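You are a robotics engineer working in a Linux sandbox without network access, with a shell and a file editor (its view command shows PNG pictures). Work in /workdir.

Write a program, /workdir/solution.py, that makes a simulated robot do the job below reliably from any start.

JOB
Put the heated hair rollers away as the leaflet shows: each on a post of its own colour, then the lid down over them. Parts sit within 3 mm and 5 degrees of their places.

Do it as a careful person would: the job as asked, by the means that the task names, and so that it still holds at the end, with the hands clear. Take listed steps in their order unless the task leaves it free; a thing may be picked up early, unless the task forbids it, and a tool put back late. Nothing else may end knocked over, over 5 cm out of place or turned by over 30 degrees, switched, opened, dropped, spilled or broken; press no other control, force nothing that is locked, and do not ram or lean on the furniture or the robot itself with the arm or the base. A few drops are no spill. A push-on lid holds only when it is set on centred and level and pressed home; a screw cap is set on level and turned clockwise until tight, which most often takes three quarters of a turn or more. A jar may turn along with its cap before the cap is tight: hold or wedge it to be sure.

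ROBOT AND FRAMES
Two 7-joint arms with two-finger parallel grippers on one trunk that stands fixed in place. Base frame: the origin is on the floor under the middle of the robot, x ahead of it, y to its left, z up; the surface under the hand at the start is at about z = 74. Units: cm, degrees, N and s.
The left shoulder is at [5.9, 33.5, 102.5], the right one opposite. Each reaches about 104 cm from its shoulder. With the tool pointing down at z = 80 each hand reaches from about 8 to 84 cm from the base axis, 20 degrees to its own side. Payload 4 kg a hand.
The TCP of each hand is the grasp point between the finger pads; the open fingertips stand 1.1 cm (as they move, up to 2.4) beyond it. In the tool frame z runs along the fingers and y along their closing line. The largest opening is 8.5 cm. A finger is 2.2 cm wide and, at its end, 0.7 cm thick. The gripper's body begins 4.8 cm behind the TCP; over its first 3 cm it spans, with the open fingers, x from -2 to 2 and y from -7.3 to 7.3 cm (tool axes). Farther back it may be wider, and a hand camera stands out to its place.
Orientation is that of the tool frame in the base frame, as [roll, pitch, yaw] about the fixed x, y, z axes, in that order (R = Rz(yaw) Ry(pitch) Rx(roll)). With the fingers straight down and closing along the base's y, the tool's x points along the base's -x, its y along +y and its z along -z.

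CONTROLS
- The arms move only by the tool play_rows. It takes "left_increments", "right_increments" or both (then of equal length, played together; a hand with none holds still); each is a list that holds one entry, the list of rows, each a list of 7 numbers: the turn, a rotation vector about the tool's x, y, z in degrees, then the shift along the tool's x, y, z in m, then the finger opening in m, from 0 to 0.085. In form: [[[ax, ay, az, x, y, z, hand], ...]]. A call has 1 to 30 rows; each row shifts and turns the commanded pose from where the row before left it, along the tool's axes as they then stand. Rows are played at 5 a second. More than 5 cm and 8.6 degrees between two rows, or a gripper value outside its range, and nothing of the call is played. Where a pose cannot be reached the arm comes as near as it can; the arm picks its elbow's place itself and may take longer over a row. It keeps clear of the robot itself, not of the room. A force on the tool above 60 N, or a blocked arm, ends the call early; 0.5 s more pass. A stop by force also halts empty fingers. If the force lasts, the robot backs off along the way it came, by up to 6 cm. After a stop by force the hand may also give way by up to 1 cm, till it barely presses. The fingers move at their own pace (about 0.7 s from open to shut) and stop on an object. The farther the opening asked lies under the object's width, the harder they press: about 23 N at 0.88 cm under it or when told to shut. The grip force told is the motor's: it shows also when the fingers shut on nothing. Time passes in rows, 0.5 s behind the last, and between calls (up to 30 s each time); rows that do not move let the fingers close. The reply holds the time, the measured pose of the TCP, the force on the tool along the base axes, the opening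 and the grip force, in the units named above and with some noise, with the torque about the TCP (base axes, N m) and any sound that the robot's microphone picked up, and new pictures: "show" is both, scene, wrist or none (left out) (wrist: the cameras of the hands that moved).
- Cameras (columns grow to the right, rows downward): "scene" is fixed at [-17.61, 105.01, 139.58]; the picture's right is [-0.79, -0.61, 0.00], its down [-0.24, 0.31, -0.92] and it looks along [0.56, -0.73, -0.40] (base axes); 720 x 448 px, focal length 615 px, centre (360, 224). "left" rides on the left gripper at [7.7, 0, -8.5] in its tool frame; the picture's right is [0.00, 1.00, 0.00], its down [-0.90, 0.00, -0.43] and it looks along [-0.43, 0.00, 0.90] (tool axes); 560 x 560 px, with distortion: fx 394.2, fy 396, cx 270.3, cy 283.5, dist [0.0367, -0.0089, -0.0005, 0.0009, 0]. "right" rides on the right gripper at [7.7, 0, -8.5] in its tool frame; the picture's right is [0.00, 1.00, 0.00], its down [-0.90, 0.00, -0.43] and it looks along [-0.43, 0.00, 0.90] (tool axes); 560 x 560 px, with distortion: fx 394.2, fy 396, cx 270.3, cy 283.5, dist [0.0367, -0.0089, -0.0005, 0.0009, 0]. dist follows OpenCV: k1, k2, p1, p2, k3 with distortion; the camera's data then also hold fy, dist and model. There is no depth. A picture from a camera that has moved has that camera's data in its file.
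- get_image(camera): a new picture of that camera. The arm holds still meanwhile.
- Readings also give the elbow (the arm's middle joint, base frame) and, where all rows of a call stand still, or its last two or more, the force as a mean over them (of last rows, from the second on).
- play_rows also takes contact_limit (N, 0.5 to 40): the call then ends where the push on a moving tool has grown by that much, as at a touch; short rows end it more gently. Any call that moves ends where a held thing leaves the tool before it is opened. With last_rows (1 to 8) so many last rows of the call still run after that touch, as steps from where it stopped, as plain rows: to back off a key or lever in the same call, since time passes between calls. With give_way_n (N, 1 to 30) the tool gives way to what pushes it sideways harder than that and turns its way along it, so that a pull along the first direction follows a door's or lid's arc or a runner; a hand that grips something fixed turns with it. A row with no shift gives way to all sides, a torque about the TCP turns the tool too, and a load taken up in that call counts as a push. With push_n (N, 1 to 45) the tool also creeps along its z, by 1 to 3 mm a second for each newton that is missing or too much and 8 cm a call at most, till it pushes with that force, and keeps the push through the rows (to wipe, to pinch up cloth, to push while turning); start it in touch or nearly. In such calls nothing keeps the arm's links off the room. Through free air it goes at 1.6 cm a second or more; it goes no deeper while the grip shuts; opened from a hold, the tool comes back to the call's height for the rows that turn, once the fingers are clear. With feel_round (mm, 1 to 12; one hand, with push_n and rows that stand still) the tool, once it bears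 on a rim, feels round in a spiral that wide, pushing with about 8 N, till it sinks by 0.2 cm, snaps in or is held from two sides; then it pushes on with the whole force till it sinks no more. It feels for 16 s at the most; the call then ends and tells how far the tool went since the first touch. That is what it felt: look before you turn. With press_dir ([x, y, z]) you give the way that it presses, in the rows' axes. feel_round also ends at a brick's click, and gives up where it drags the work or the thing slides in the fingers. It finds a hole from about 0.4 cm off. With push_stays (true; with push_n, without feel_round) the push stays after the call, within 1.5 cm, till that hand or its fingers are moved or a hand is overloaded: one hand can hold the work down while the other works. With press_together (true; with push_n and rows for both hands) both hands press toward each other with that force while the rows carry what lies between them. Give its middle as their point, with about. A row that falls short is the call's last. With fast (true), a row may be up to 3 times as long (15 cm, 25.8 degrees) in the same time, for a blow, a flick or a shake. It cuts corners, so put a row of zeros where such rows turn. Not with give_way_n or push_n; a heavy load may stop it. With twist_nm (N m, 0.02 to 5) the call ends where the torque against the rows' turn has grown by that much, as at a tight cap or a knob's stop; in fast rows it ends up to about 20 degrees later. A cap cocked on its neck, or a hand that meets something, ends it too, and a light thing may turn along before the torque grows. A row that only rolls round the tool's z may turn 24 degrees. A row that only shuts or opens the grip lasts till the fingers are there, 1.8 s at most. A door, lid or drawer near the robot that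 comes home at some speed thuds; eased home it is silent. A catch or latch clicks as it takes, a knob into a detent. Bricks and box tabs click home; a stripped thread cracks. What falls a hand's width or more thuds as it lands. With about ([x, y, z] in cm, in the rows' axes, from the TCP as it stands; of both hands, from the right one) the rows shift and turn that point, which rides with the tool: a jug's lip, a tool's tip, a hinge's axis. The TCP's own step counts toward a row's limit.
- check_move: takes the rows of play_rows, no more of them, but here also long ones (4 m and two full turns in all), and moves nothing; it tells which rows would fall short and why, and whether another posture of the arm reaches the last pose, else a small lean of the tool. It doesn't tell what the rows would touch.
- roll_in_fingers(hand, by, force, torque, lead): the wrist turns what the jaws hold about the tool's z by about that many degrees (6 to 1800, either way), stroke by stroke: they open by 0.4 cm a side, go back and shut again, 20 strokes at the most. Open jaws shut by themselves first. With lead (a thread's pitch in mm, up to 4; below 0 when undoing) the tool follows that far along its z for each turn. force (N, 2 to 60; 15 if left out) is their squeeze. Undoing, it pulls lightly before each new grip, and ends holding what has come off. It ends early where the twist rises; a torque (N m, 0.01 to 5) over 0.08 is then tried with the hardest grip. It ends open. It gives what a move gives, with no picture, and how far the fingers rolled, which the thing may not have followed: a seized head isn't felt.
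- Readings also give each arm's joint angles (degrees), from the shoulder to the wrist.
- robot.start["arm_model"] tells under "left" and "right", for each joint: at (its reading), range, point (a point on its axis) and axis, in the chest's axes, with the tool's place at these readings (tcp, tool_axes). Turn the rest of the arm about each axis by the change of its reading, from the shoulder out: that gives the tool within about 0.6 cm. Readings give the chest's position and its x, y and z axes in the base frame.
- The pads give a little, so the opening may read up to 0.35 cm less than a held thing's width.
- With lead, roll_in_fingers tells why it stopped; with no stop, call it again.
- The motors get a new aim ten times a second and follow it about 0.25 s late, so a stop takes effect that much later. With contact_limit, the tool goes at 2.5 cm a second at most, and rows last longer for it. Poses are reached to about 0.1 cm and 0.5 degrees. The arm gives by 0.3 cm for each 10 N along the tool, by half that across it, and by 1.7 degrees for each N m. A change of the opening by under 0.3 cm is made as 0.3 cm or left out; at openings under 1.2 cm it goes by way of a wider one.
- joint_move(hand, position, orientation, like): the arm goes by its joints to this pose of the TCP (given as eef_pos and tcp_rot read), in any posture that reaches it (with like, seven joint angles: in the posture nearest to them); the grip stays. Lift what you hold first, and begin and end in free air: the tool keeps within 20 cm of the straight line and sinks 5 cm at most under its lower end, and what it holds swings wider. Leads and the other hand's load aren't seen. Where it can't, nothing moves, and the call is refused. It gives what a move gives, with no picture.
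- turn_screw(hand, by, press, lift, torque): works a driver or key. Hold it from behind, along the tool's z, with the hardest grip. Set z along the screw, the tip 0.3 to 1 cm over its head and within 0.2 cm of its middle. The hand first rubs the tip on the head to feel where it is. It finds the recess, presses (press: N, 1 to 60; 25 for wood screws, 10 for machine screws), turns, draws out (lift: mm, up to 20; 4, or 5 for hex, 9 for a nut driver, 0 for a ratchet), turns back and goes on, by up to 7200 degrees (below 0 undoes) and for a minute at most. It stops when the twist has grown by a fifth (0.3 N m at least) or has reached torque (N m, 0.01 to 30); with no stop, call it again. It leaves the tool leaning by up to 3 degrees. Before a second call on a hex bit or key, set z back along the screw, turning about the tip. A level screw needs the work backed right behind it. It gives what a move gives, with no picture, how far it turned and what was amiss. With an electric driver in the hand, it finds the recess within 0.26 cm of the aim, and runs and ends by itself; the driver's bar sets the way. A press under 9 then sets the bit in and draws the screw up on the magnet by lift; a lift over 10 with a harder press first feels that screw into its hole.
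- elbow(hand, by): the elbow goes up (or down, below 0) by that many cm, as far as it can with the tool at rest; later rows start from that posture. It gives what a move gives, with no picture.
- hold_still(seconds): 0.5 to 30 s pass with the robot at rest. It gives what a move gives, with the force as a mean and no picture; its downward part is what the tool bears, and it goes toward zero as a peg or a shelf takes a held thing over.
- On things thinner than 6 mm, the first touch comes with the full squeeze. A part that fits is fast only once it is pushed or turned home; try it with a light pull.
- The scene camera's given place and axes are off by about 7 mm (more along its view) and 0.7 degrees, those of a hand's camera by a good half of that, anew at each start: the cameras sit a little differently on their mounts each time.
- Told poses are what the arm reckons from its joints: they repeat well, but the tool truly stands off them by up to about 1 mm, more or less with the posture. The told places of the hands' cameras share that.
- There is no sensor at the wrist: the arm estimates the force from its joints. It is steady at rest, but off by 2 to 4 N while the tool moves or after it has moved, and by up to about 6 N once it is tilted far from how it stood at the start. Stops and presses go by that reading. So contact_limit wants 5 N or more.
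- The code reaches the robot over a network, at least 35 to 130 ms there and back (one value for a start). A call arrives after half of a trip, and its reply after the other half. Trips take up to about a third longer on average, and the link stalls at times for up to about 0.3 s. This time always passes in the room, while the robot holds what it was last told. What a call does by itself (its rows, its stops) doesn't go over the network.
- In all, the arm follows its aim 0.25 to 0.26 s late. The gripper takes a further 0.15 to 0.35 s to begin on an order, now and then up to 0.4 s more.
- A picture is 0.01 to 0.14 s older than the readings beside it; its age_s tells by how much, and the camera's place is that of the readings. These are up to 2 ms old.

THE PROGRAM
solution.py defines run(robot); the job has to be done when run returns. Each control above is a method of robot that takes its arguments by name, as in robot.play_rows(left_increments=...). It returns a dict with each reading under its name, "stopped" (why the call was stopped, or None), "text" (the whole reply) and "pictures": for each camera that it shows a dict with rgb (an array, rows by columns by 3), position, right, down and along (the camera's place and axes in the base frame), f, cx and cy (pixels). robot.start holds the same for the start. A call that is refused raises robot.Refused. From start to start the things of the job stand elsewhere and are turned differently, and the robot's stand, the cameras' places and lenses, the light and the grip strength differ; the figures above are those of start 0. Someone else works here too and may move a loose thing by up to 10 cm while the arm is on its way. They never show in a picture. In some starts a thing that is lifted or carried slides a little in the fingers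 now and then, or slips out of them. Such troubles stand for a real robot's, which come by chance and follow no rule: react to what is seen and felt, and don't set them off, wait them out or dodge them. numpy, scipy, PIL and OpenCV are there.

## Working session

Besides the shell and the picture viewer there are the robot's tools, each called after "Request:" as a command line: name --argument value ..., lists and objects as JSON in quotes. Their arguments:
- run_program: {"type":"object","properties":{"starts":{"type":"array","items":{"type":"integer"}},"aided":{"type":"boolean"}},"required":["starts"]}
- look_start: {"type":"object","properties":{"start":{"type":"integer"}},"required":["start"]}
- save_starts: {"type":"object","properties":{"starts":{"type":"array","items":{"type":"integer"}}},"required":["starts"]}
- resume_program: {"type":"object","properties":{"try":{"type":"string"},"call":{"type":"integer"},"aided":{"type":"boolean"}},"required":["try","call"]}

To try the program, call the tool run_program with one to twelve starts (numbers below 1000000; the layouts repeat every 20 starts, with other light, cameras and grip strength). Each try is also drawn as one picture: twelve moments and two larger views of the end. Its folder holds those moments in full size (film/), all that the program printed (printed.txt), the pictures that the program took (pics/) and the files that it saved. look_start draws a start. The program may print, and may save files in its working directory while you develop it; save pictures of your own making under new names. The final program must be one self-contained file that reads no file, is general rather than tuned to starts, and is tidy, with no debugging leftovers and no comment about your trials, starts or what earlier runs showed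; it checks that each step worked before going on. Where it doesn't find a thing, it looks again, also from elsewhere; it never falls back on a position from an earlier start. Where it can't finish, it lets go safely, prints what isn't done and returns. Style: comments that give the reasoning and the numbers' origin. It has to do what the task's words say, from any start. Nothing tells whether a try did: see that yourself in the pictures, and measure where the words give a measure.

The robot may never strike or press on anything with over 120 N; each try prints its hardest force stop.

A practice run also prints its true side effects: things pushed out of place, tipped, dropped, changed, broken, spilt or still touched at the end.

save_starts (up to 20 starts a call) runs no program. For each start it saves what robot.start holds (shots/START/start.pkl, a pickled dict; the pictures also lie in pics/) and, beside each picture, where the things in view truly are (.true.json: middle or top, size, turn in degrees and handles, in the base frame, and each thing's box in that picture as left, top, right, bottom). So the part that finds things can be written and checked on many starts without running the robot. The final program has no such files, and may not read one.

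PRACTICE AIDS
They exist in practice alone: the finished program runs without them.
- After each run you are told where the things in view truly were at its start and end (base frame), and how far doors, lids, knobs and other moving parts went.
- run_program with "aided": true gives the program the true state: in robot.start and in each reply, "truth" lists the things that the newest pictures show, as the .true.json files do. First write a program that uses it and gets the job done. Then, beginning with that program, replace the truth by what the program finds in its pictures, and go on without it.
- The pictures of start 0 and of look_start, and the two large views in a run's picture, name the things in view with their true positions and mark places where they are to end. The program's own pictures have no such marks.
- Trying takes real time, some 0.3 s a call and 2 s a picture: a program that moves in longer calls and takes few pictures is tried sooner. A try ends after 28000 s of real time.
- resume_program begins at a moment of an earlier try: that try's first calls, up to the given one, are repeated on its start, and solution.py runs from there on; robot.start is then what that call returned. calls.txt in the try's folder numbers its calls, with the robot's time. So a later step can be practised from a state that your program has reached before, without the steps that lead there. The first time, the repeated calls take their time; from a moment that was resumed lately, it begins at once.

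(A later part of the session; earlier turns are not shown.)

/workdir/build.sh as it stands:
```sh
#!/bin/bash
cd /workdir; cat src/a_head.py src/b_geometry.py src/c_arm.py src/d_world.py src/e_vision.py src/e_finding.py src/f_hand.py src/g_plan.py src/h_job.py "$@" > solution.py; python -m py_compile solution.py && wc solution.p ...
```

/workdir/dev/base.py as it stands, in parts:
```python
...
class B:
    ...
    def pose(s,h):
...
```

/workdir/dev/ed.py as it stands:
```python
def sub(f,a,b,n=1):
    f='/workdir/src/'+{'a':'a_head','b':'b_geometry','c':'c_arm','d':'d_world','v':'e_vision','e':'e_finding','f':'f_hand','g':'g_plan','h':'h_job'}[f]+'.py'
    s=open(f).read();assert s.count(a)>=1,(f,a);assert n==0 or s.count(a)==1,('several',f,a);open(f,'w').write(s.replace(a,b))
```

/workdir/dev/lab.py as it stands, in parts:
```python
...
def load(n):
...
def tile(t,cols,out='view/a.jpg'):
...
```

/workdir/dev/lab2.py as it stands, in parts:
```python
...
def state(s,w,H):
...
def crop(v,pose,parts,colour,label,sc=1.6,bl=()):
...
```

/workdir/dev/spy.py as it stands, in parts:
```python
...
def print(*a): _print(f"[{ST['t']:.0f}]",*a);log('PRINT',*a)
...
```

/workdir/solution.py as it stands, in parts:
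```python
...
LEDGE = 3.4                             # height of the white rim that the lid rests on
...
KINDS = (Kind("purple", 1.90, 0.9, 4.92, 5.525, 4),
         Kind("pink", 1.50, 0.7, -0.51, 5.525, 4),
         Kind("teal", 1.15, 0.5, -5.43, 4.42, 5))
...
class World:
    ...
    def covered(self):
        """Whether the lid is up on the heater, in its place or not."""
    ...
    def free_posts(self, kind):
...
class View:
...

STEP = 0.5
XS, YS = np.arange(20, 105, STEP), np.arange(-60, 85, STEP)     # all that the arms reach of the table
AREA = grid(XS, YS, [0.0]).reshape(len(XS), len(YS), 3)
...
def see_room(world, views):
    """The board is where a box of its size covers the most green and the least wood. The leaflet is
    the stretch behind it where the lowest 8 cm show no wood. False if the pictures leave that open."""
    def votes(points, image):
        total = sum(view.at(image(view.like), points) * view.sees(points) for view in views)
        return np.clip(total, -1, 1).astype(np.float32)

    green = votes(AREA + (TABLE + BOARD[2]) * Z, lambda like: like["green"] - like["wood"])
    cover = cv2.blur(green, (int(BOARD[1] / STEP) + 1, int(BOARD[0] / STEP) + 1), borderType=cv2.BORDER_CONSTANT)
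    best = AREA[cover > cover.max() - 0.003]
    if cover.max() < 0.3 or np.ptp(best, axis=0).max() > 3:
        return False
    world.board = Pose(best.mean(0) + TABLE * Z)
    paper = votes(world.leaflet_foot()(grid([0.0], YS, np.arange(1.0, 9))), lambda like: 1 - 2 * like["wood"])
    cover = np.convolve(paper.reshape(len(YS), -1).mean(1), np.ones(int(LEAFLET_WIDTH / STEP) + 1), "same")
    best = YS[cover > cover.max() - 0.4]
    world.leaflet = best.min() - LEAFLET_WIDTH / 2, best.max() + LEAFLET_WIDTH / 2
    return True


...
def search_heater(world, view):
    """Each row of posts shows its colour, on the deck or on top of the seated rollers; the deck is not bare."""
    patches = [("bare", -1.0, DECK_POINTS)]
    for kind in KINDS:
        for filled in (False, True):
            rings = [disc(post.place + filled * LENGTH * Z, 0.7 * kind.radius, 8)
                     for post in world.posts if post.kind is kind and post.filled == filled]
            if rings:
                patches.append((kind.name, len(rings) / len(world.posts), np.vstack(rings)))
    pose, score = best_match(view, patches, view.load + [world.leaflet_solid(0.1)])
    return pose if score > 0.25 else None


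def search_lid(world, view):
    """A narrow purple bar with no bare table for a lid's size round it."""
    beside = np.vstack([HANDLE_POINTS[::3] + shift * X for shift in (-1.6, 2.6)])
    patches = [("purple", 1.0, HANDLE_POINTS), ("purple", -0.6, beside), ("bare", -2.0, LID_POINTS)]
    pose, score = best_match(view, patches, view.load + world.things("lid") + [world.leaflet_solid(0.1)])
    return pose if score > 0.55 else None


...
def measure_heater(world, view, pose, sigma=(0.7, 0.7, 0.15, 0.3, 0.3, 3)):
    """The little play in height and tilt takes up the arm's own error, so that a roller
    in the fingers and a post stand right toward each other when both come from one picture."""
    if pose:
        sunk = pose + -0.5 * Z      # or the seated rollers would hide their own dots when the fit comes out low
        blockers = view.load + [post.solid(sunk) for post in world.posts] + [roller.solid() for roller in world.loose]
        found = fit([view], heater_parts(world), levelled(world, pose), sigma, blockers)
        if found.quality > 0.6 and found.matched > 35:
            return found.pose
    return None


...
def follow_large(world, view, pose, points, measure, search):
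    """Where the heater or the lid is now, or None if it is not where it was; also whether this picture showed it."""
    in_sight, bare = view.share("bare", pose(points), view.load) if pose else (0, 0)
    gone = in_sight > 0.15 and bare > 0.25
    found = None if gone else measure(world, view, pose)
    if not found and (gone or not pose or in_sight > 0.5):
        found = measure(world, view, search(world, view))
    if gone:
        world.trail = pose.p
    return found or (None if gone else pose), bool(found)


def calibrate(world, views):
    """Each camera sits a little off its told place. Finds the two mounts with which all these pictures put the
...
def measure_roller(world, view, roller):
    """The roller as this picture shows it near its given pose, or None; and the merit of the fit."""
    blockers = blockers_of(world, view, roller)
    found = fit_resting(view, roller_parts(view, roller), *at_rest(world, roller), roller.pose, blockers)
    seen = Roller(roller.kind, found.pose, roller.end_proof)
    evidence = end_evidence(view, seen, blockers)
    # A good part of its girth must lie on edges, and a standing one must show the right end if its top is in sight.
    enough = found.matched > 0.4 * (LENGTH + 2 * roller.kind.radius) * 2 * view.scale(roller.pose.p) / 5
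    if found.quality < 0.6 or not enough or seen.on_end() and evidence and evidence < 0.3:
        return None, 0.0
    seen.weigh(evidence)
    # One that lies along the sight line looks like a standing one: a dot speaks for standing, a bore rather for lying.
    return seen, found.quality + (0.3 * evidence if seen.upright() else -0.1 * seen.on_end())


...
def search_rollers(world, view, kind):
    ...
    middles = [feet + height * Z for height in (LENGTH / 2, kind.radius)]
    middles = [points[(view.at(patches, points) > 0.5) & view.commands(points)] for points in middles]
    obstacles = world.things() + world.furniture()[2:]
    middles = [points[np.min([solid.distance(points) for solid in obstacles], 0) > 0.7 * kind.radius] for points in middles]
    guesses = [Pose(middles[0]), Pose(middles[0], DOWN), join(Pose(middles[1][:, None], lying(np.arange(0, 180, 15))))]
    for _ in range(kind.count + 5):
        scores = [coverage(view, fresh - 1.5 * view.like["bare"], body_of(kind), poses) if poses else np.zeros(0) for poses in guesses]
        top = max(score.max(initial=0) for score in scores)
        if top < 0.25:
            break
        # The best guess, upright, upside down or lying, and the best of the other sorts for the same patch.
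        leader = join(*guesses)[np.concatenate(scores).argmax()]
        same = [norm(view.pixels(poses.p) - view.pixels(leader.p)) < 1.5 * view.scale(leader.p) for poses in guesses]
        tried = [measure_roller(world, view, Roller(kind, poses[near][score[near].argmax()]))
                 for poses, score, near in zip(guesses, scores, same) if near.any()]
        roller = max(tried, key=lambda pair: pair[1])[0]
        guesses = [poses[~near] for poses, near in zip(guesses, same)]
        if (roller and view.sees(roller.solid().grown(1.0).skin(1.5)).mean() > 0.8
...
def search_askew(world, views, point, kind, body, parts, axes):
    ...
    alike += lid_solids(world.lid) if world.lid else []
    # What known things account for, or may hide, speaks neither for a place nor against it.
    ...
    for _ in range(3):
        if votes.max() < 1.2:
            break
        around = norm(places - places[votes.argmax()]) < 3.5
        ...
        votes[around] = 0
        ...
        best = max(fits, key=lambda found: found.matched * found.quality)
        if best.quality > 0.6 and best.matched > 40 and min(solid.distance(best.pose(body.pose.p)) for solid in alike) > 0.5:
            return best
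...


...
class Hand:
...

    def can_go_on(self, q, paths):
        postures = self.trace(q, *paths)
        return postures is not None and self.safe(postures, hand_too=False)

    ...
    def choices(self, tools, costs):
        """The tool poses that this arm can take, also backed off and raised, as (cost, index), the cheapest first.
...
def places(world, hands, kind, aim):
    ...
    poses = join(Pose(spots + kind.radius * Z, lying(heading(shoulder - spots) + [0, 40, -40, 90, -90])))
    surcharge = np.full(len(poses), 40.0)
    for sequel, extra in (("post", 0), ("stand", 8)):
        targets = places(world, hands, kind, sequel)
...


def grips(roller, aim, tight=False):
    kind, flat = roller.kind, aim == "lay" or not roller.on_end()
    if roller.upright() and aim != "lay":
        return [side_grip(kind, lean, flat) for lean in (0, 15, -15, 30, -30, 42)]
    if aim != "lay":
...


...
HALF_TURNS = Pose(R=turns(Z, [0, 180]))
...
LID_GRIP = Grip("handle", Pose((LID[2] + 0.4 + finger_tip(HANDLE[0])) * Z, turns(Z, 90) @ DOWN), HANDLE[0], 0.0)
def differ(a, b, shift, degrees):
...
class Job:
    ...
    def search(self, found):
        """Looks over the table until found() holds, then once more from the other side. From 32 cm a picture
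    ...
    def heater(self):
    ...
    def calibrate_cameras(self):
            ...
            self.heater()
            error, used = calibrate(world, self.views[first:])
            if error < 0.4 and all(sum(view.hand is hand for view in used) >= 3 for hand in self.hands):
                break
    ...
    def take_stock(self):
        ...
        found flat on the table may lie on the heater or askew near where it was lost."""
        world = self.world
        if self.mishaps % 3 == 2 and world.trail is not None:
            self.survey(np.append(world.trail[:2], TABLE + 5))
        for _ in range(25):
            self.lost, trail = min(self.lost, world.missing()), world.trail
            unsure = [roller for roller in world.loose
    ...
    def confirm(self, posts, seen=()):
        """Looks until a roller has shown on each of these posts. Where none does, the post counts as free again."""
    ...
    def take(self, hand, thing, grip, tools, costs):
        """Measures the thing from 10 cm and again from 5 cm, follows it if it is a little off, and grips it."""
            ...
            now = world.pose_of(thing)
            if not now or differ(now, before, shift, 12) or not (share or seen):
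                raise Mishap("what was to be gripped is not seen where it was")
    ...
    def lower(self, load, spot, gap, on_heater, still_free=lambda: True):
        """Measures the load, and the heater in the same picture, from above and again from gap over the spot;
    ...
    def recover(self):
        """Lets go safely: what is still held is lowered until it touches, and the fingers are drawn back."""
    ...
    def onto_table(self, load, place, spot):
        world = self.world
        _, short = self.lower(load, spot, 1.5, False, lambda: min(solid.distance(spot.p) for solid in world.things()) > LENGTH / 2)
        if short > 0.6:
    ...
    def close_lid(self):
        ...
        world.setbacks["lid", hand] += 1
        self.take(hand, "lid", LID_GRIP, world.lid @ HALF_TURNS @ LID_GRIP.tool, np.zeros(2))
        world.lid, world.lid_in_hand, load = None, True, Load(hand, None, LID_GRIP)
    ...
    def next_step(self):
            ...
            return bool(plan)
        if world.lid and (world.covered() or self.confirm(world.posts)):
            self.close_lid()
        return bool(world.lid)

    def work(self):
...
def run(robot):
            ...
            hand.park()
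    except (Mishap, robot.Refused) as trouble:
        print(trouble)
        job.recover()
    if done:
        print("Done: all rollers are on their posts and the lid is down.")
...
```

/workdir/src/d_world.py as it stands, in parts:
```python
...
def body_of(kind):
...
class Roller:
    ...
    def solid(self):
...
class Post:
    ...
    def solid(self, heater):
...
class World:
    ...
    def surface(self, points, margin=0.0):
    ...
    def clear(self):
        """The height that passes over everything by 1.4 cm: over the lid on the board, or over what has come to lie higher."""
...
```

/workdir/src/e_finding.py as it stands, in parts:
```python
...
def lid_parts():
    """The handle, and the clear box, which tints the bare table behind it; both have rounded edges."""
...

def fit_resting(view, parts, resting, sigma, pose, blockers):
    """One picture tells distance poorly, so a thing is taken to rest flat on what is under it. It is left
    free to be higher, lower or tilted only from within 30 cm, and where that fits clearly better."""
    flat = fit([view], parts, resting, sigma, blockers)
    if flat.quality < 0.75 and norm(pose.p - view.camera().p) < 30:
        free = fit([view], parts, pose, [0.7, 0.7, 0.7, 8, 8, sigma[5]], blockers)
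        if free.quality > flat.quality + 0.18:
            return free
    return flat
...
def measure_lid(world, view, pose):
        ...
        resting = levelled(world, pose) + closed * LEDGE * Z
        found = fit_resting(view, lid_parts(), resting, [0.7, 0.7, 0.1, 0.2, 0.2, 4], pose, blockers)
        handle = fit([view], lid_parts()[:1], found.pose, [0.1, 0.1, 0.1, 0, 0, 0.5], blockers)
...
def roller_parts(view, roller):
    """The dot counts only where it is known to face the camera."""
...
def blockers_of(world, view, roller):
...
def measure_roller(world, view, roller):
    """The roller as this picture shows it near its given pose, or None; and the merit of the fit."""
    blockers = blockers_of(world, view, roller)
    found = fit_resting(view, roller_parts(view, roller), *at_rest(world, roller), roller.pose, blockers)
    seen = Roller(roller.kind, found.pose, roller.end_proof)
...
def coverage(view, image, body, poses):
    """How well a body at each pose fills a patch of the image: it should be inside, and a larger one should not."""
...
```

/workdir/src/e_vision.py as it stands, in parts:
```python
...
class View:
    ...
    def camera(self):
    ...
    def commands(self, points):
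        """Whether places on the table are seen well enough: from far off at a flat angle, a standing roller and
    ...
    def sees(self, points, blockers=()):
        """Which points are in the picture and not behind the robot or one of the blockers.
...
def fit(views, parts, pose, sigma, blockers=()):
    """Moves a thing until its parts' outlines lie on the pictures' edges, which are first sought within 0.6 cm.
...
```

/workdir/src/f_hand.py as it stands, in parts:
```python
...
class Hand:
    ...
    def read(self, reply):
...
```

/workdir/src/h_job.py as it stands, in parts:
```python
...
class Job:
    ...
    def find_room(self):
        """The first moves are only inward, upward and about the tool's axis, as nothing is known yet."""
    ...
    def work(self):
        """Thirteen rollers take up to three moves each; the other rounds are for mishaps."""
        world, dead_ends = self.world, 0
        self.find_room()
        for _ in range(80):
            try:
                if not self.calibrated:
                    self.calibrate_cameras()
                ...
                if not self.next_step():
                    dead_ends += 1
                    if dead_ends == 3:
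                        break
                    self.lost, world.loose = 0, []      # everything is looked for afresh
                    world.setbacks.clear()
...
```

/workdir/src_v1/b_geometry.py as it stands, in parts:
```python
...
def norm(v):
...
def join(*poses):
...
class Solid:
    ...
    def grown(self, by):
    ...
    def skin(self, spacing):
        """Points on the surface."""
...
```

```bash
cd /workdir && export OMP_NUM_THREADS=1 && cat > dev/p4.py <<'EOF'
exec(open('dev/lab2.py').read())
S,w,H=load('runs/012_start82/shots.pkl');t=[]
for i in (79,80):
    v=state(S[i],w,H);o=min(w.loose,key=lambda o:norm(o.pose.p-[41.85,-18.8,75.1]));Q.clear()
    r,m=measure_roller(w,v,o);print(i,[(q.pose.p,q.matched,round(q.quality,2)) for q in Q],[x['centre'] for x in S[i]['truth'] if 'teal' in x['name']])
    for q in Q: t.append(crop(v,q.pose,roller_parts(v,o),'teal',f'{i} {q.quality:.2f}',1.5,blockers_of(w,v,o)))
tile(t,len(t))
EOF
python dev/p4.py
```

```text
79 [(array([ 41.87, -18.84,  75.09]), np.int64(50), np.float64(0.89))] [[53.2, 5.0, 82.3], [41.9, -18.8, 75.1], [83.8, -21.7, 75.1], [53.2, 13.8, 82.3], [53.2, -3.7, 82.3]]
80 [(array([ 41.92, -18.93,  75.08]), np.int64(49), np.float64(0.71)), (array([ 42.01, -19.07,  74.71]), np.int64(61), np.float64(0.91))] [[53.2, 5.0, 82.3], [41.9, -18.8, 75.1], [83.8, -21.7, 75.1], [53.2, 13.8, 82.3], [53.2, -3.7, 82.3]]
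```

View /workdir/view/a.jpg

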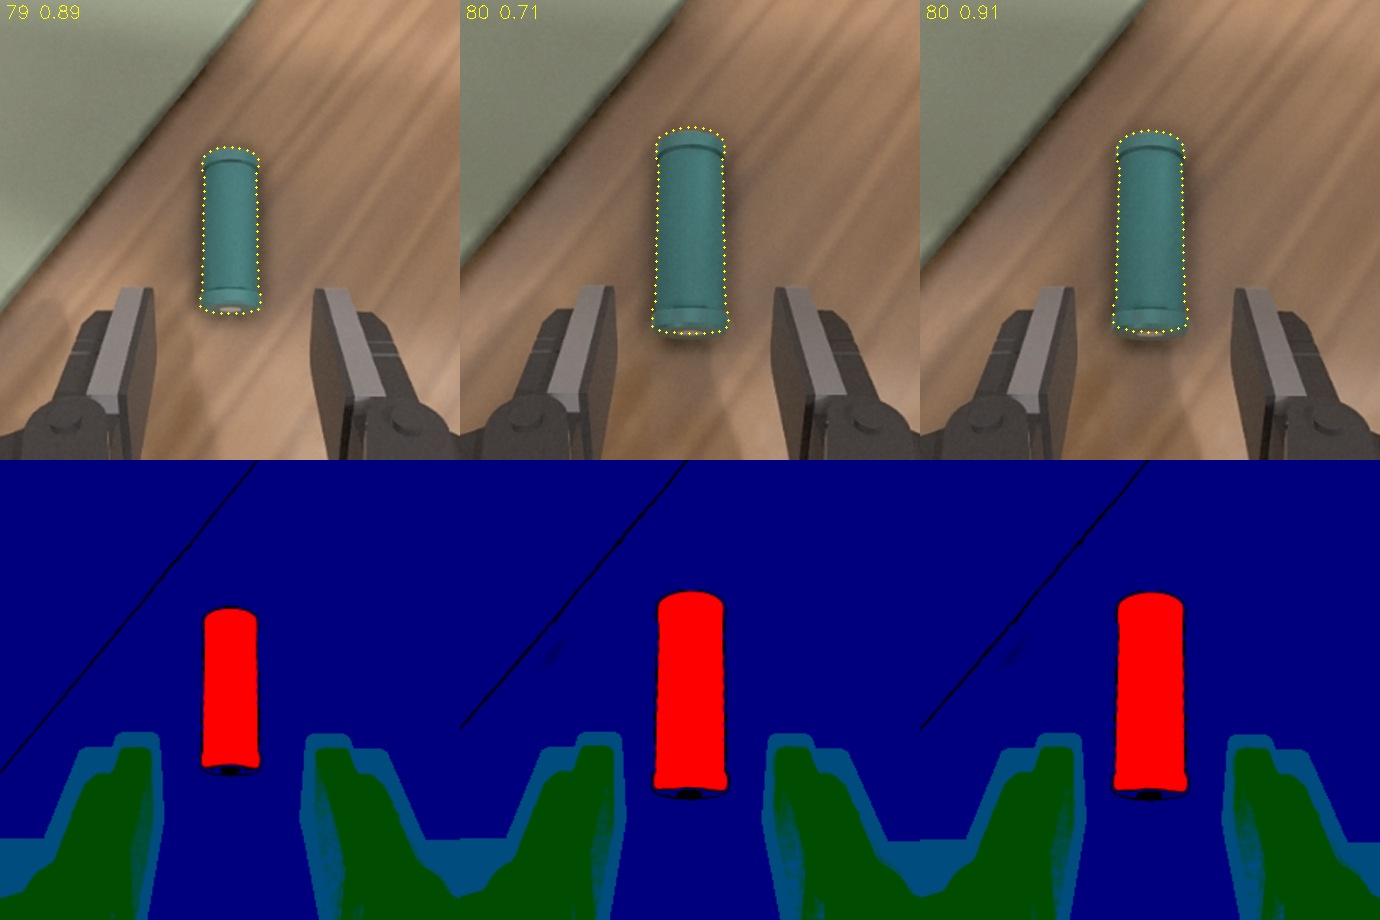

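```bash
cd /workdir && export OMP_NUM_THREADS=1 && cat > /tmp/e4.py <<'EOF'
exec(open('/workdir/dev/ed.py').read())
sub('e','''def fit_resting(view, parts, resting, sigma, pose, blockers):
    """One picture tells distance poorly, so a thing is taken to rest flat on what is under it. It is left
    free to be higher, lower or tilted only from within 30 cm, and where that fits clearly better."""
    flat = fit([view], parts, resting, sigma, blockers)
    if flat.quality < 0.75 and norm(pose.p - view.camera().p) < 30:
        free = fit([view], parts, pose, [0.7, 0.7, 0.7, 8, 8, sigma[5]], blockers)
        if free.quality > flat.quality + 0.18:
''','''def fit_resting(world, view, parts, resting, sigma, pose, blockers):
    """One picture tells distance poorly, so a thing is taken to rest flat on what is under it. It is left free to be
    higher, lower or tilted only from within 30 cm, where that fits clearly better and does not sink it into the table."""
    flat = fit([view], parts, resting, sigma, blockers)
    if flat.quality < 0.75 and norm(pose.p - view.camera().p) < 30:
        free = fit([view], parts, pose, [0.7, 0.7, 0.7, 8, 8, sigma[5]], blockers)
        corners = free.pose(np.vstack([part.corners for part in parts]))
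        if free.quality > flat.quality + 0.18 and (corners[:, 2] - world.surface(corners, -1.0)).min() > -0.25:
''')
sub('e','fit_resting(view, lid_parts()','fit_resting(world, view, lid_parts()')
sub('e','fit_resting(view, roller_parts','fit_resting(world, view, roller_parts')
sub('h','''        """Thirteen rollers take up to three moves each; the other rounds are for mishaps."""
        world, dead_ends = self.world, 0
        self.find_room()
        for _ in range(80):
            try:
''','''        """Thirteen rollers take up to three moves each; the other rounds are for mishaps. It gives up after
        twelve of those in a row, or when for the third time there is no way to go on."""
        world, dead_ends = self.world, 0
        self.find_room()
        for _ in range(80):
            if self.mishaps == 12 or dead_ends == 3:
                break
            try:
''')
sub('h','''                    dead_ends += 1
                    if dead_ends == 3:
                        break
''','''                    dead_ends += 1
''')
EOF
python /tmp/e4.py && ./build.sh dev/spy.py && python dev/p4.py | cut -c1-200; rm -f runs/00[0-7]*/shots.pkl; du -sh runs; df -h /workdir | tail -1
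```

```text
  1935  12726 103129 solution.py
79 [(array([ 41.87, -18.84,  75.09]), np.int64(50), np.float64(0.89))] [[53.2, 5.0, 82.3], [41.9, -18.8, 75.1], [83.8, -21.7, 75.1], [53.2, 13.8, 82.3], [53.2, -3.7, 82.3]]
80 [(array([ 41.92, -18.93,  75.08]), np.int64(49), np.float64(0.71)), (array([ 42.01, -19.07,  74.71]), np.int64(61), np.float64(0.91))] [[53.2, 5.0, 82.3], [41.9, -18.8, 75.1], [83.8, -21.7, 75.1], 
1.5G	runs
/dev/vda        252G  3.3G   78G   5% /
```

Request:
run_program --starts '[84,144,175,122,142,90]' --aided true

```text
start 84: the program ran to its end; ended at 742 s after 464 calls; force stops 0; side effects: none; picture: runs/017_start84/film.png
truly, at the start (base frame, cm): roller heater middle [58.5, 10.0, 79.4], turned -90.0 degrees; large purple roller middle [45.0, 6.1, 77.1], turned 66.0 degrees; large purple roller middle [48.2, -18.6, 78.1], turned 169.0 degrees; large purple roller middle [64.9, -15.9, 78.1], turned 162.0 degrees; large purple roller middle [73.5, -2.8, 78.1], turned -179.0 degrees; medium pink roller middle [50.2, -24.4, 78.1], turned 35.0 degrees; medium pink roller middle [44.0, -7.2, 77.1], turned 46.0 degrees; medium pink roller middle [76.3, -24.2, 78.1], turned 164.0 degrees; medium pink roller middle [70.8, -23.3, 78.1], turned 66.0 degrees; small teal roller middle [42.1, -2.1, 77.1], turned 64.0 degrees; small teal roller middle [57.5, -23.2, 78.1], turned -117.0 degrees; small teal roller middle [58.8, -16.3, 78.1], turned 28.0 degrees; small teal roller middle [78.8, 18.6, 78.1], turned -36.0 degrees; small teal roller middle [76.2, -15.5, 78.1], turned 141.0 degrees; clear roller lid middle [58.3, 39.9, 80.3], turned 88.0 degrees; roller board middle [64.0, 10.0, 74.5], turned -90.0 degrees
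truly, at the end (base frame, cm): roller heater middle [58.5, 10.0, 79.4], turned -90.0 degrees; large purple roller middle [63.5, 18.2, 82.3], turned 96.0 degrees; large purple roller middle [63.5, 1.8, 82.3], turned 154.0 degrees; large purple roller middle [63.5, 7.2, 82.3], turned -124.0 degrees; large purple roller middle [63.5, 12.8, 82.3], turned -164.0 degrees; medium pink roller middle [58.1, 1.8, 82.3], turned 141.0 degrees; medium pink roller middle [58.1, 18.3, 82.3], turned 121.0 degrees; medium pink roller middle [58.1, 7.3, 82.3], turned 165.0 degrees; medium pink roller middle [58.1, 12.8, 82.3], turned 112.0 degrees; small teal roller middle [53.2, 18.8, 82.3], turned 95.0 degrees; small teal roller middle [53.2, 10.1, 82.3], turned -117.0 degrees; small teal roller middle [53.2, 1.2, 82.3], turned 14.0 degrees; small teal roller middle [53.2, 5.7, 82.3], turned -110.0 degrees; small teal roller middle [53.2, 14.4, 82.3], turned -133.0 degrees; clear roller lid middle [58.6, 10.0, 83.7], turned 90.0 degrees
[230] the purple roller has left the fingers; planning anew
[742] Done: all rollers are on their posts and the lid is down.
[742] cpu 63 views 100

start 144: the program ran to its end; ended at 613 s after 396 calls; force stops 0; side effects: none; picture: runs/017_start144/film.png
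truly, at the start (base frame, cm): roller heater middle [58.5, 10.0, 79.4], turned -90.0 degrees; large purple roller middle [45.0, 6.1, 77.1], turned 66.0 degrees; large purple roller middle [48.2, -18.6, 78.1], turned 169.0 degrees; large purple roller middle [64.9, -15.9, 78.1], turned 162.0 degrees; large purple roller middle [73.5, -2.8, 78.1], turned -179.0 degrees; medium pink roller middle [50.2, -24.4, 78.1], turned 35.0 degrees; medium pink roller middle [44.0, -7.2, 77.1], turned 46.0 degrees; medium pink roller middle [76.3, -24.2, 78.1], turned 164.0 degrees; medium pink roller middle [70.8, -23.3, 78.1], turned 66.0 degrees; small teal roller middle [42.1, -2.1, 77.1], turned 64.0 degrees; small teal roller middle [57.5, -23.2, 78.1], turned -117.0 degrees; small teal roller middle [58.8, -16.3, 78.1], turned 28.0 degrees; small teal roller middle [78.8, 18.6, 78.1], turned -36.0 degrees; small teal roller middle [76.2, -15.5, 78.1], turned 141.0 degrees; clear roller lid middle [58.3, 39.9, 80.3], turned 88.0 degrees; roller board middle [64.0, 10.0, 74.5], turned -90.0 degrees
truly, at the end (base frame, cm): roller heater middle [58.5, 10.0, 79.4], turned -90.0 degrees; large purple roller middle [63.5, 18.3, 82.3], turned 96.0 degrees; large purple roller middle [63.5, 1.7, 82.3], turned -131.0 degrees; large purple roller middle [63.5, 7.3, 82.3], turned 117.0 degrees; large purple roller middle [63.5, 12.8, 82.3], turned -163.0 degrees; medium pink roller middle [58.1, 7.3, 82.3], turned 36.0 degrees; medium pink roller middle [58.1, 1.7, 82.3], turned 3.0 degrees; medium pink roller middle [58.1, 18.2, 82.3], turned -165.0 degrees; medium pink roller middle [58.1, 12.8, 82.3], turned 97.0 degrees; small teal roller middle [53.2, 18.8, 82.3], turned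 94.0 degrees; small teal roller middle [53.2, 10.0, 82.3], turned -117.0 degrees; small teal roller middle [53.2, 1.2, 82.3], turned 58.0 degrees; small teal roller middle [53.2, 5.7, 82.3], turned -111.0 degrees; small teal roller middle [53.1, 14.4, 82.3], turned -129.0 degrees; clear roller lid middle [58.6, 10.0, 83.7], turned 90.0 degrees
[613] Done: all rollers are on their posts and the lid is down.
[613] cpu 51 views 90

start 175: the program ran to its end; ended at 803 s after 462 calls; force stops 0; side effects: none; picture: runs/017_start175/film.png
truly, at the start (base frame, cm): roller heater middle [58.5, 0.0, 79.4], turned -90.0 degrees; large purple roller middle [57.7, -16.4, 78.1], turned -34.0 degrees; large purple roller middle [53.5, -23.7, 78.1], turned 159.0 degrees; large purple roller middle [68.7, -25.6, 78.1], turned 171.0 degrees; large purple roller middle [71.6, -19.7, 78.1], turned 163.0 degrees; medium pink roller middle [44.5, -9.2, 77.1], turned 118.0 degrees; medium pink roller middle [51.2, -36.6, 77.1], turned 69.0 degrees; medium pink roller middle [64.4, -38.1, 75.5], turned 180.0 degrees; medium pink roller middle [70.5, -36.8, 77.1], turned 168.0 degrees; small teal roller middle [41.8, -19.1, 77.1], turned 90.0 degrees; small teal roller middle [44.0, -13.6, 77.1], turned -177.0 degrees; small teal roller middle [83.9, -28.6, 75.1], turned -85.0 degrees; small teal roller middle [73.7, -4.4, 78.1], turned 145.0 degrees; small teal roller middle [75.6, -28.5, 78.1], turned 177.0 degrees; clear roller lid middle [65.1, 28.8, 80.3], turned 177.0 degrees; roller board middle [64.0, 0.0, 74.5], turned -90.0 degrees
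truly, at the end (base frame, cm): roller heater middle [58.5, 0.0, 79.4], turned -90.0 degrees; large purple roller middle [63.5, -8.3, 82.3], turned 11.0 degrees; large purple roller middle [63.5, -2.7, 82.3], turned 113.0 degrees; large purple roller middle [63.5, 2.7, 82.3], turned -144.0 degrees; large purple roller middle [63.5, 8.2, 82.3], turned 148.0 degrees; medium pink roller middle [58.1, -8.3, 82.3], turned 73.0 degrees; medium pink roller middle [58.1, -2.7, 82.3], turned 144.0 degrees; medium pink roller middle [58.1, 2.8, 82.3], turned -63.0 degrees; medium pink roller middle [58.1, 8.3, 82.3], turned -116.0 degrees; small teal roller middle [53.2, 0.0, 82.3], turned 135.0 degrees; small teal roller middle [53.3, -8.8, 82.3], turned -163.0 degrees; small teal roller middle [53.3, -4.4, 82.3], turned -33.0 degrees; small teal roller middle [53.2, 4.4, 82.3], turned -155.0 degrees; small teal roller middle [53.2, 8.8, 82.3], turned 178.0 degrees; clear roller lid middle [58.6, 0.0, 83.7], turned 90.0 degrees
[803] Done: all rollers are on their posts and the lid is down.
[803] cpu 67 views 99

start 122: the program ran to its end; ended at 788 s after 490 calls; force stops 0; side effects: none; picture: runs/017_start122/film.png
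truly, at the start (base frame, cm): roller heater middle [58.5, 5.0, 79.4], turned -90.0 degrees; large purple roller middle [42.4, 4.3, 75.9], turned 78.0 degrees; large purple roller middle [57.4, -28.5, 78.1], turned 22.0 degrees; large purple roller middle [68.9, -32.0, 77.1], turned 114.0 degrees; large purple roller middle [77.1, 11.9, 78.1], turned 80.0 degrees; medium pink roller middle [44.1, -14.6, 77.1], turned 150.0 degrees; medium pink roller middle [53.2, -13.8, 78.1], turned 31.0 degrees; medium pink roller middle [75.7, -22.3, 78.1], turned 99.0 degrees; medium pink roller middle [60.0, -10.7, 78.1], turned -61.0 degrees; small teal roller middle [49.2, -20.6, 78.1], turned 57.0 degrees; small teal roller middle [49.8, -33.2, 75.1], turned -174.0 degrees; small teal roller middle [83.8, -21.7, 75.1], turned -4.0 degrees; small teal roller middle [76.6, -14.1, 78.1], turned 50.0 degrees; small teal roller middle [62.5, -17.0, 78.1], turned 117.0 degrees; clear roller lid middle [65.0, 33.9, 80.3], turned -107.0 degrees; roller board middle [64.0, 5.0, 74.5], turned -90.0 degrees
truly, at the end (base frame, cm): roller heater middle [58.5, 5.0, 79.4], turned -90.0 degrees; large purple roller middle [63.5, 2.3, 82.3], turned -17.0 degrees; large purple roller middle [63.5, 7.8, 82.3], turned 7.0 degrees; large purple roller middle [63.5, -3.2, 82.3], turned 159.0 degrees; large purple roller middle [63.5, 13.3, 82.3], turned 35.0 degrees; medium pink roller middle [58.1, -3.3, 82.3], turned 165.0 degrees; medium pink roller middle [58.1, 7.8, 82.3], turned -45.0 degrees; medium pink roller middle [58.1, 13.3, 82.3], turned 99.0 degrees; medium pink roller middle [58.1, 2.3, 82.3], turned 29.0 degrees; small teal roller middle [53.2, 5.0, 82.3], turned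 58.0 degrees; small teal roller middle [53.2, 9.4, 82.3], turned -34.0 degrees; small teal roller middle [53.2, 0.7, 82.3], turned 1.0 degrees; small teal roller middle [53.2, 13.8, 82.3], turned 51.0 degrees; small teal roller middle [53.2, -3.8, 82.3], turned 118.0 degrees; clear roller lid middle [58.6, 5.0, 83.7], turned -90.0 degrees
[276] what was to be gripped is not seen where it was; planning anew
[722] FEEL
[788] Done: all rollers are on their posts and the lid is down.
[788] cpu 73 views 105

start 142: the program ran to its end; ended at 773 s after 457 calls; force stops 0; side effects: none; picture: runs/017_start142/film.png
truly, at the start (base frame, cm): roller heater middle [58.5, 5.0, 79.4], turned -90.0 degrees; large purple roller middle [42.4, 4.3, 75.9], turned 78.0 degrees; large purple roller middle [57.4, -28.5, 78.1], turned 22.0 degrees; large purple roller middle [68.9, -32.0, 77.1], turned 114.0 degrees; large purple roller middle [77.1, 11.9, 78.1], turned 80.0 degrees; medium pink roller middle [44.1, -14.6, 77.1], turned 150.0 degrees; medium pink roller middle [53.2, -13.8, 78.1], turned 31.0 degrees; medium pink roller middle [75.7, -22.3, 78.1], turned 99.0 degrees; medium pink roller middle [60.0, -10.7, 78.1], turned -61.0 degrees; small teal roller middle [49.2, -20.6, 78.1], turned 57.0 degrees; small teal roller middle [49.8, -33.2, 75.1], turned -174.0 degrees; small teal roller middle [83.8, -21.7, 75.1], turned -4.0 degrees; small teal roller middle [76.6, -14.1, 78.1], turned 50.0 degrees; small teal roller middle [62.5, -17.0, 78.1], turned 117.0 degrees; clear roller lid middle [65.0, 33.9, 80.3], turned -107.0 degrees; roller board middle [64.0, 5.0, 74.5], turned -90.0 degrees
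truly, at the end (base frame, cm): roller heater middle [58.5, 5.0, 79.4], turned -90.0 degrees; large purple roller middle [63.5, 2.3, 82.3], turned -2.0 degrees; large purple roller middle [63.5, 7.8, 82.3], turned 112.0 degrees; large purple roller middle [63.5, -3.2, 82.3], turned 159.0 degrees; large purple roller middle [63.5, 13.3, 82.3], turned 36.0 degrees; medium pink roller middle [58.1, -3.2, 82.3], turned 165.0 degrees; medium pink roller middle [58.0, 7.8, 82.3], turned -44.0 degrees; medium pink roller middle [58.0, 13.3, 82.3], turned 99.0 degrees; medium pink roller middle [58.1, 2.2, 82.3], turned 28.0 degrees; small teal roller middle [53.3, 5.0, 82.3], turned 57.0 degrees; small teal roller middle [53.2, 9.4, 82.3], turned -33.0 degrees; small teal roller middle [53.2, 0.6, 82.3], turned -1.0 degrees; small teal roller middle [53.1, 13.8, 82.3], turned 51.0 degrees; small teal roller middle [53.2, -3.7, 82.3], turned 132.0 degrees; clear roller lid middle [58.5, 5.0, 83.7], turned -90.0 degrees
[773] Done: all rollers are on their posts and the lid is down.
[773] cpu 72 views 102

start 90: the program ran to its end; ended at 889 s after 511 calls; force stops 0; side effects: none; picture: runs/017_start90/film.png
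truly, at the start (base frame, cm): roller heater middle [58.5, 0.0, 79.4], turned -90.0 degrees; large purple roller middle [54.3, -20.1, 78.1], turned -2.0 degrees; large purple roller middle [54.8, -30.4, 78.1], turned -99.0 degrees; large purple roller middle [71.2, -28.3, 78.1], turned 65.0 degrees; large purple roller middle [74.5, -10.3, 78.1], turned 160.0 degrees; medium pink roller middle [44.1, -33.3, 75.5], turned -92.0 degrees; medium pink roller middle [41.6, -17.6, 77.1], turned 62.0 degrees; medium pink roller middle [68.5, -38.3, 75.5], turned -2.0 degrees; medium pink roller middle [79.0, -25.8, 78.1], turned -167.0 degrees; small teal roller middle [43.2, -8.1, 75.1], turned 0.0 degrees; small teal roller middle [57.3, -25.0, 78.1], turned -14.0 degrees; small teal roller middle [60.4, -16.8, 78.1], turned 165.0 degrees; small teal roller middle [74.0, 8.7, 78.1], turned 167.0 degrees; small teal roller middle [75.8, -34.6, 78.1], turned 119.0 degrees; clear roller lid middle [63.1, 29.3, 80.3], turned 112.0 degrees; roller board middle [64.0, 0.0, 74.5], turned -90.0 degrees
truly, at the end (base frame, cm): roller heater middle [58.5, 0.0, 79.4], turned -90.0 degrees; large purple roller middle [63.5, -8.2, 82.3], turned -17.0 degrees; large purple roller middle [63.5, -2.8, 82.3], turned -113.0 degrees; large purple roller middle [63.5, 8.2, 82.3], turned 107.0 degrees; large purple roller middle [63.5, 2.7, 82.3], turned -144.0 degrees; medium pink roller middle [58.1, 2.8, 82.3], turned 145.0 degrees; medium pink roller middle [58.1, 8.3, 82.3], turned -133.0 degrees; medium pink roller middle [58.1, -2.8, 82.3], turned 108.0 degrees; medium pink roller middle [58.0, -8.2, 82.3], turned -152.0 degrees; small teal roller middle [53.2, -4.4, 82.3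], turned 135.0 degrees; small teal roller middle [53.2, -8.8, 82.3], turned -59.0 degrees; small teal roller middle [53.2, 8.9, 82.3], turned -105.0 degrees; small teal roller middle [53.2, 4.4, 82.3], turned -105.0 degrees; small teal roller middle [53.2, 0.1, 82.3], turned 164.0 degrees; clear roller lid middle [58.6, 0.0, 83.7], turned 90.0 degrees
[236] the purple roller has left the fingers; planning anew
[889] Done: all rollers are on their posts and the lid is down.
[889] cpu 80 views 112
```

```bash
cd /workdir && export OMP_NUM_THREADS=1 && cp -r src src_v2 && cat > /tmp/e5.py <<'EOF'
exec(open('/workdir/dev/ed.py').read())
# guards
sub('h','''        world = self.world
        kind = next((kind for kind in KINDS if world.free_posts(kind)), None)
''','''        world = self.world
        self.heater()
        kind = next((kind for kind in KINDS if world.free_posts(kind)), None)
''')
sub('h','''        if world.lid and (world.covered() or self.confirm(world.posts)):
            self.close_lid()
        return bool(world.lid)
''','''        if not world.covered() and not self.confirm(world.posts):
            return True             # a post has turned out to be free, so its roller comes first
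        if not world.lid:
            return False
        self.close_lid()
        return True
''')
sub('h','''        world = self.world

        def effort(hand):
            ends = (hand.choices(pose @ HALF_TURNS @ LID_GRIP.tool, np.zeros(2)) for pose in (world.lid, world.heater + LEDGE * Z))
''','''        """With the hand that reaches both the lid and its place most easily; the lid fits either way round."""
        world, way = self.world, (self.world.lid, self.heater() + LEDGE * Z)

        def effort(hand):
            ends = (hand.choices(pose @ HALF_TURNS @ LID_GRIP.tool, np.zeros(2)) for pose in way)
''')
sub('h','''self.take(hand, "lid", LID_GRIP, world.lid @ HALF_TURNS @ LID_GRIP.tool, np.zeros(2))''','''self.take(hand, "lid", LID_GRIP, way[0] @ HALF_TURNS @ LID_GRIP.tool, np.zeros(2))''')
sub('h','''            if not now or differ(now, before, shift, 12) or not (share or seen):''','''            if not (now and before) or differ(now, before, shift, 12) or not (share or seen):''')
sub('h','''    except (Mishap, robot.Refused) as trouble:
        print(trouble)
        job.recover()
''','''    except Exception as trouble:    # whatever it was, nothing is to be left hanging in the fingers
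        print(f"Stopped: {trouble}")
        job.recover()
''')
# reasons for thresholds
sub('e','''STEP = 0.5
''','''FAIR = 0.6      # share of an outline that has to lie on edges; shade, glare and like-coloured neighbours take the rest
STEP = 0.5      # of the grids that are searched; a fit draws in from 0.6 cm
''')
sub('e','found.quality > 0.6 and found.matched > 35','found.quality > FAIR and found.matched > 35')
sub('e','if found.quality < 0.6 or not enough','if found.quality < FAIR or not enough')
sub('e','best.quality > 0.6 and best.matched > 40','best.quality > FAIR and best.matched > 40')
sub('e','''    the stretch behind it where the lowest 8 cm show no wood. False if the pictures leave that open."""''',
'''    the stretch behind it where the lowest 8 cm show no wood. False if the pictures show less
    than about a third of the board or leave its place open by more than 3 cm."""''')
sub('e','''    """Each row of posts shows its colour, on the deck or on top of the seated rollers; the deck is not bare."""''',
'''    """Each row of posts shows its colour, on the deck or on top of the seated rollers; the deck is not bare.
    A full view scores 1; a quarter of that is worth measuring."""''')
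sub('e','''    """A narrow purple bar with no bare table for a lid's size round it."""''',
'''    """A narrow purple bar with no bare table for a lid's size round it. A purple roller
    is too wide for that and scores 0.4 at most."""''')
sub('e','''    """Where the heater or the lid is now, or None if it is not where it was; also whether this picture showed it."""''',
'''    """Where the heater or the lid is now, or None if it is lost; also whether this picture showed it.
    It is gone from its place if a quarter of what is in sight there is bare table."""''')
sub('e','''        if votes.max() < 1.2:
''','''        if votes.max() < 1.2:       # a picture gives 1 at most, and it takes two to fix a place
''')
sub('e','''        if top < 0.25:
''','''        if top < 0.25:      # one that stands free scores about 0.9, one half hidden about half of that
''')
sub('f','''    def can_go_on(self, q, paths):
''','''    def can_go_on(self, q, paths):
        """The hand is left out here: these paths lead to a grip, whose gaps are checked when it is chosen."""
''')
sub('g','''    surcharge = np.full(len(poses), 40.0)
''','''    # What the next move from there will cost; standing it up first makes one more move, no way at all weighs as five.
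    surcharge = np.full(len(poses), 40.0)
''')
sub('g','''def grips(roller, aim, tight=False):
''','''def grips(roller, aim, tight=False):
    """A lean toward 0 keeps the hand clear of the neighbours on the posts, one toward 90 clear of the table beside
    a lying roller; 45 just does both. Beyond 90 the tool points outward over a lying roller, which gains reach."""
''')
sub('h','''        _, short = self.lower(load, spot, 1.5''','''        _, short = self.lower(load, spot, 1.5''')
sub('h','''            error, used = calibrate(world, self.views[first:])
            if error < 0.4 and''','''            error, used = calibrate(world, self.views[first:])
            if error < 0.4 and''')
sub('h','''        if self.mishaps % 3 == 2 and world.trail is not None:
''','''        if self.mishaps % 3 == 2 and world.trail is not None:      # twice in a row: a thing may not lie as it seems to
''')
EOF
python /tmp/e5.py && ./build.sh && python - <<'EOF'
import ast,re,collections
src=open('/workdir/solution.py').read();t=ast.parse(src)
use=collections.Counter()
for n in ast.walk(t):
    if isinstance(n,ast.Name) and isinstance(n.ctx,ast.Load): use[n.id]+=1
    if isinstance(n,ast.Attribute) and isinstance(n.ctx,ast.Load): use[n.attr]+=1
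for n in ast.walk(t):
    if isinstance(n,(ast.FunctionDef,ast.ClassDef)) and not use[n.name] and not n.name.startswith('__'): print('unused def',n.name)
    if isinstance(n,ast.Attribute) and isinstance(n.ctx,ast.Store) and not use[n.attr]: print('unused attr',n.attr)
    if isinstance(n,(ast.Import,ast.ImportFrom)):
        for a in n.names:
            if not use[a.asname or a.name]: print('unused import',a.name)
    if isinstance(n,ast.FunctionDef):
        L={x.id for x in ast.walk(n) if isinstance(x,ast.Name) and isinstance(x.ctx,ast.Load)}
        S={x.id for x in ast.walk(n) if isinstance(x,ast.Name) and isinstance(x.ctx,ast.Store)}|{a.arg for a in n.args.args}
        if S-L-{'_','self'}: print(n.name,S-L-{'_','self'})
for n in t.body:
    if isinstance(n,ast.Assign):
        for x in ast.walk(n):
            if isinstance(x,ast.Name) and isinstance(x.ctx,ast.Store) and not use[x.id]: print('unused const',x.id)
L=src.split('\n');print('over 120:',sum(len(l)>120 for l in L),'over 130:',sum(len(l)>130 for l in L),max(map(len,L)))
for i,l in enumerate(L):
    if len(l)>128: print(i+1,len(l),l.strip()[:150])
print([l.strip() for l in L if re.search(r'(?i)\b(trial|debug|run \d|start \d|earlier|truth|todo|test)\b',l)])
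EOF
```

```text
 1869 12689 98950 solution.py
unused def run
unused const DECK
over 120: 33 over 130: 3 135
800 129 pose = measure_heater(world, view, world.heater, sigma) or measure_heater(world, view, search_heater(world, view), sigma)
897 130 known += [post.solid(world.heater) for post in world.posts] + [post.ring(world.heater) for post in world.free_posts(kind)]
907 135 scores = [coverage(view, fresh - 1.5 * view.like["bare"], body_of(kind), poses) if poses else np.zeros(0) for poses in guesses]
928 129 in_sight, coloured = view.share(roller.kind.name, roller.solid().grown(-0.4).skin(1.5), blockers_of(world, view, roller))
1460 135 return first_plan(world, hands, [([roller] * int(roller.upright()), ("stand",)), ([roller], ("lay",)), ([roller], ("lay",), True)])
1470 130 gaps = {post: strays[0].solid().distance(post.seat(world.heater).p) - post.kind.radius for post in world.posts if post.filled}
1513 129 self.note((measure_held_roller(view, self.kind, gripped) if self.kind else measure_held_lid(view, gripped)) or self.pose)
1746 131 _, short = self.lower(load, spot, 1.5, False, lambda: min(solid.distance(spot.p) for solid in world.things()) > LENGTH / 2)
1869 129 print("Not done: " + (", ".join(left) + " roller(s) not on their posts; " if left else "") + "the lid is not seen down.")
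[]
```

```bash
cd /workdir && export OMP_NUM_THREADS=1 && awk 'length>120{print FILENAME":"$0}' src/*.py | sed 's/src\/\(.\)_\(.\)[a-z]*.py/\1\2/'; cat > dev/p5.py <<'EOF'
exec(open('dev/lab2.py').read())
S,w,H=load('runs/017_start144/shots.pkl');R=[]
for s in S[10:60:3]:
    v=state(s,w,H)
    for o in w.loose:
        if v.commands(o.pose.p) and v.sees(o.solid().grown(1).skin(1.5),blockers_of(w,v,o)).all():
            R.append(coverage(v,v.like[o.kind.name]-1.5*v.like['bare'],body_of(o.kind),join(o.pose))[0])
print(np.percentile(R,[5,50,95]),len(R))
EOF
python dev/p5.py
```

```text
ca:        upper = along * n + np.sqrt(self.upper ** 2 - along ** 2) * (np.cos(swivel) * up + np.sin(swivel) * np.cross(up, n))
ca:        return self.follow(np.vstack([self.rough_postures(tool, np.arange(-60, 61, 15), bend) for bend in (1, -1)]), tool)
dw:        """The height that passes over everything by 1.4 cm: over the lid on the board, or over what has come to lie higher."""
ef:        score = sum(cv2.filter2D(image, -1, kernel, borderType=cv2.BORDER_CONSTANT) for image, kernel in zip(maps, kernels))
ef:    higher, lower or tilted only from within 30 cm, where that fits clearly better and does not sink it into the table."""
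ef:        pose = measure_heater(world, view, world.heater, sigma) or measure_heater(world, view, search_heater(world, view), sigma)
ef:        known += [post.solid(world.heater) for post in world.posts] + [post.ring(world.heater) for post in world.free_posts(kind)]
ef:    middles = [points[np.min([solid.distance(points) for solid in obstacles], 0) > 0.7 * kind.radius] for points in middles]
ef:        scores = [coverage(view, fresh - 1.5 * view.like["bare"], body_of(kind), poses) if poses else np.zeros(0) for poses in guesses]
ef:        in_sight, coloured = view.share(roller.kind.name, roller.solid().grown(-0.4).skin(1.5), blockers_of(world, view, roller))
ef:    blockers = view.load + [solid.moved(Pose(-0.3 * Z)) for solid in world.things(post) if solid.distance(roller.pose.p) > 0]
ef:    in_sight, coloured = view.share(post.kind.name, roller.pose(disc(LENGTH / 2 * Z, 0.7 * post.kind.radius, 12)), blockers)
ef:    """Brings the world up to date with a picture. Returns what it showed: "heater", "lid", loose rollers and filled posts."""
ef:    point where most of them show its colour, then there the pose, with one of these axes, at which its body covers that."""
ef:    alike += [post.solid(world.heater) if post.filled else post.ring(world.heater) for post in world.posts if post.kind is kind]
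ef:    images = [view.like[kind.name] * view.without(alike) - (1 - view.like[kind.name]) * view.without(tall) for view in views]
ef:        if best.quality > FAIR and best.matched > 40 and min(solid.distance(best.pose(body.pose.p)) for solid in alike) > 0.5:
ef:        return max((fit([view], parts, pose, sigma) for pose in starts), key=lambda found: found.matched * found.quality)
ev:                         self.picture["cy"] + self.picture["fy"] * (y * gain + p1 * r2)], -1) - 0.5    # from a pixel's middle
ev:    return np.concatenate([((edges.view.pixels(pose(edges.points)) - edges.pixels) * edges.normals).sum(1) for edges in sights])
fh:        self.cast, self.green_seen = np.array([0.08, -0.04]), 3000     # a usual colour cast, till more of the board is seen
fh:        reply = self.robot.joint_move(hand=self.name, position=tool.p.tolist(), orientation=angles.tolist(), like=q.tolist())
fh:        if lowest.min() < min(self.world.clear(), lowest[0]) - 0.7 or self.arm.freedom(q[1:]).min() < 2 or not self.safe(q):
gp:        depth, cost = np.interp(abs(lean), [30, 75, 90], [1.0, 2.1, 3.1]), (min(abs(lean), abs(abs(lean) - 90)) / 22) ** 2
gp:    return first_plan(world, hands, [([roller] * int(roller.upright()), ("stand",)), ([roller], ("lay",)), ([roller], ("lay",), True)])
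gp:    gaps = {post: strays[0].solid().distance(post.seat(world.heater).p) - post.kind.radius for post in world.posts if post.filled}
hj:        self.note((measure_held_roller(view, self.kind, gripped) if self.kind else measure_held_lid(view, gripped)) or self.pose)
hj:        points = sorted(grid([x - 22, x + 6], y + np.arange(-46, 51, 24), [TABLE]), key=lambda point: norm(point - start))
hj:            for hand, (distance, yaw, lean) in product(self.hands, ((24, 10, 20), (28, 100, 0), (20, 170, 28), (18, 260, 0))):
hj:        """Travels to before(tool) for the best tool pose that has a way there and on to after(tool); returns its index."""
hj:        _, short = self.lower(load, spot, 1.5, False, lambda: min(solid.distance(spot.p) for solid in world.things()) > LENGTH / 2)
hj:        # The lid has about 0.15 cm of play round the deck. Where it lands on the deck's edge, it is tried that much aside.
hj:        print("Not done: " + (", ".join(left) + " roller(s) not on their posts; " if left else "") + "the lid is not seen down.")
[0.8 0.8 0.8] 1
```

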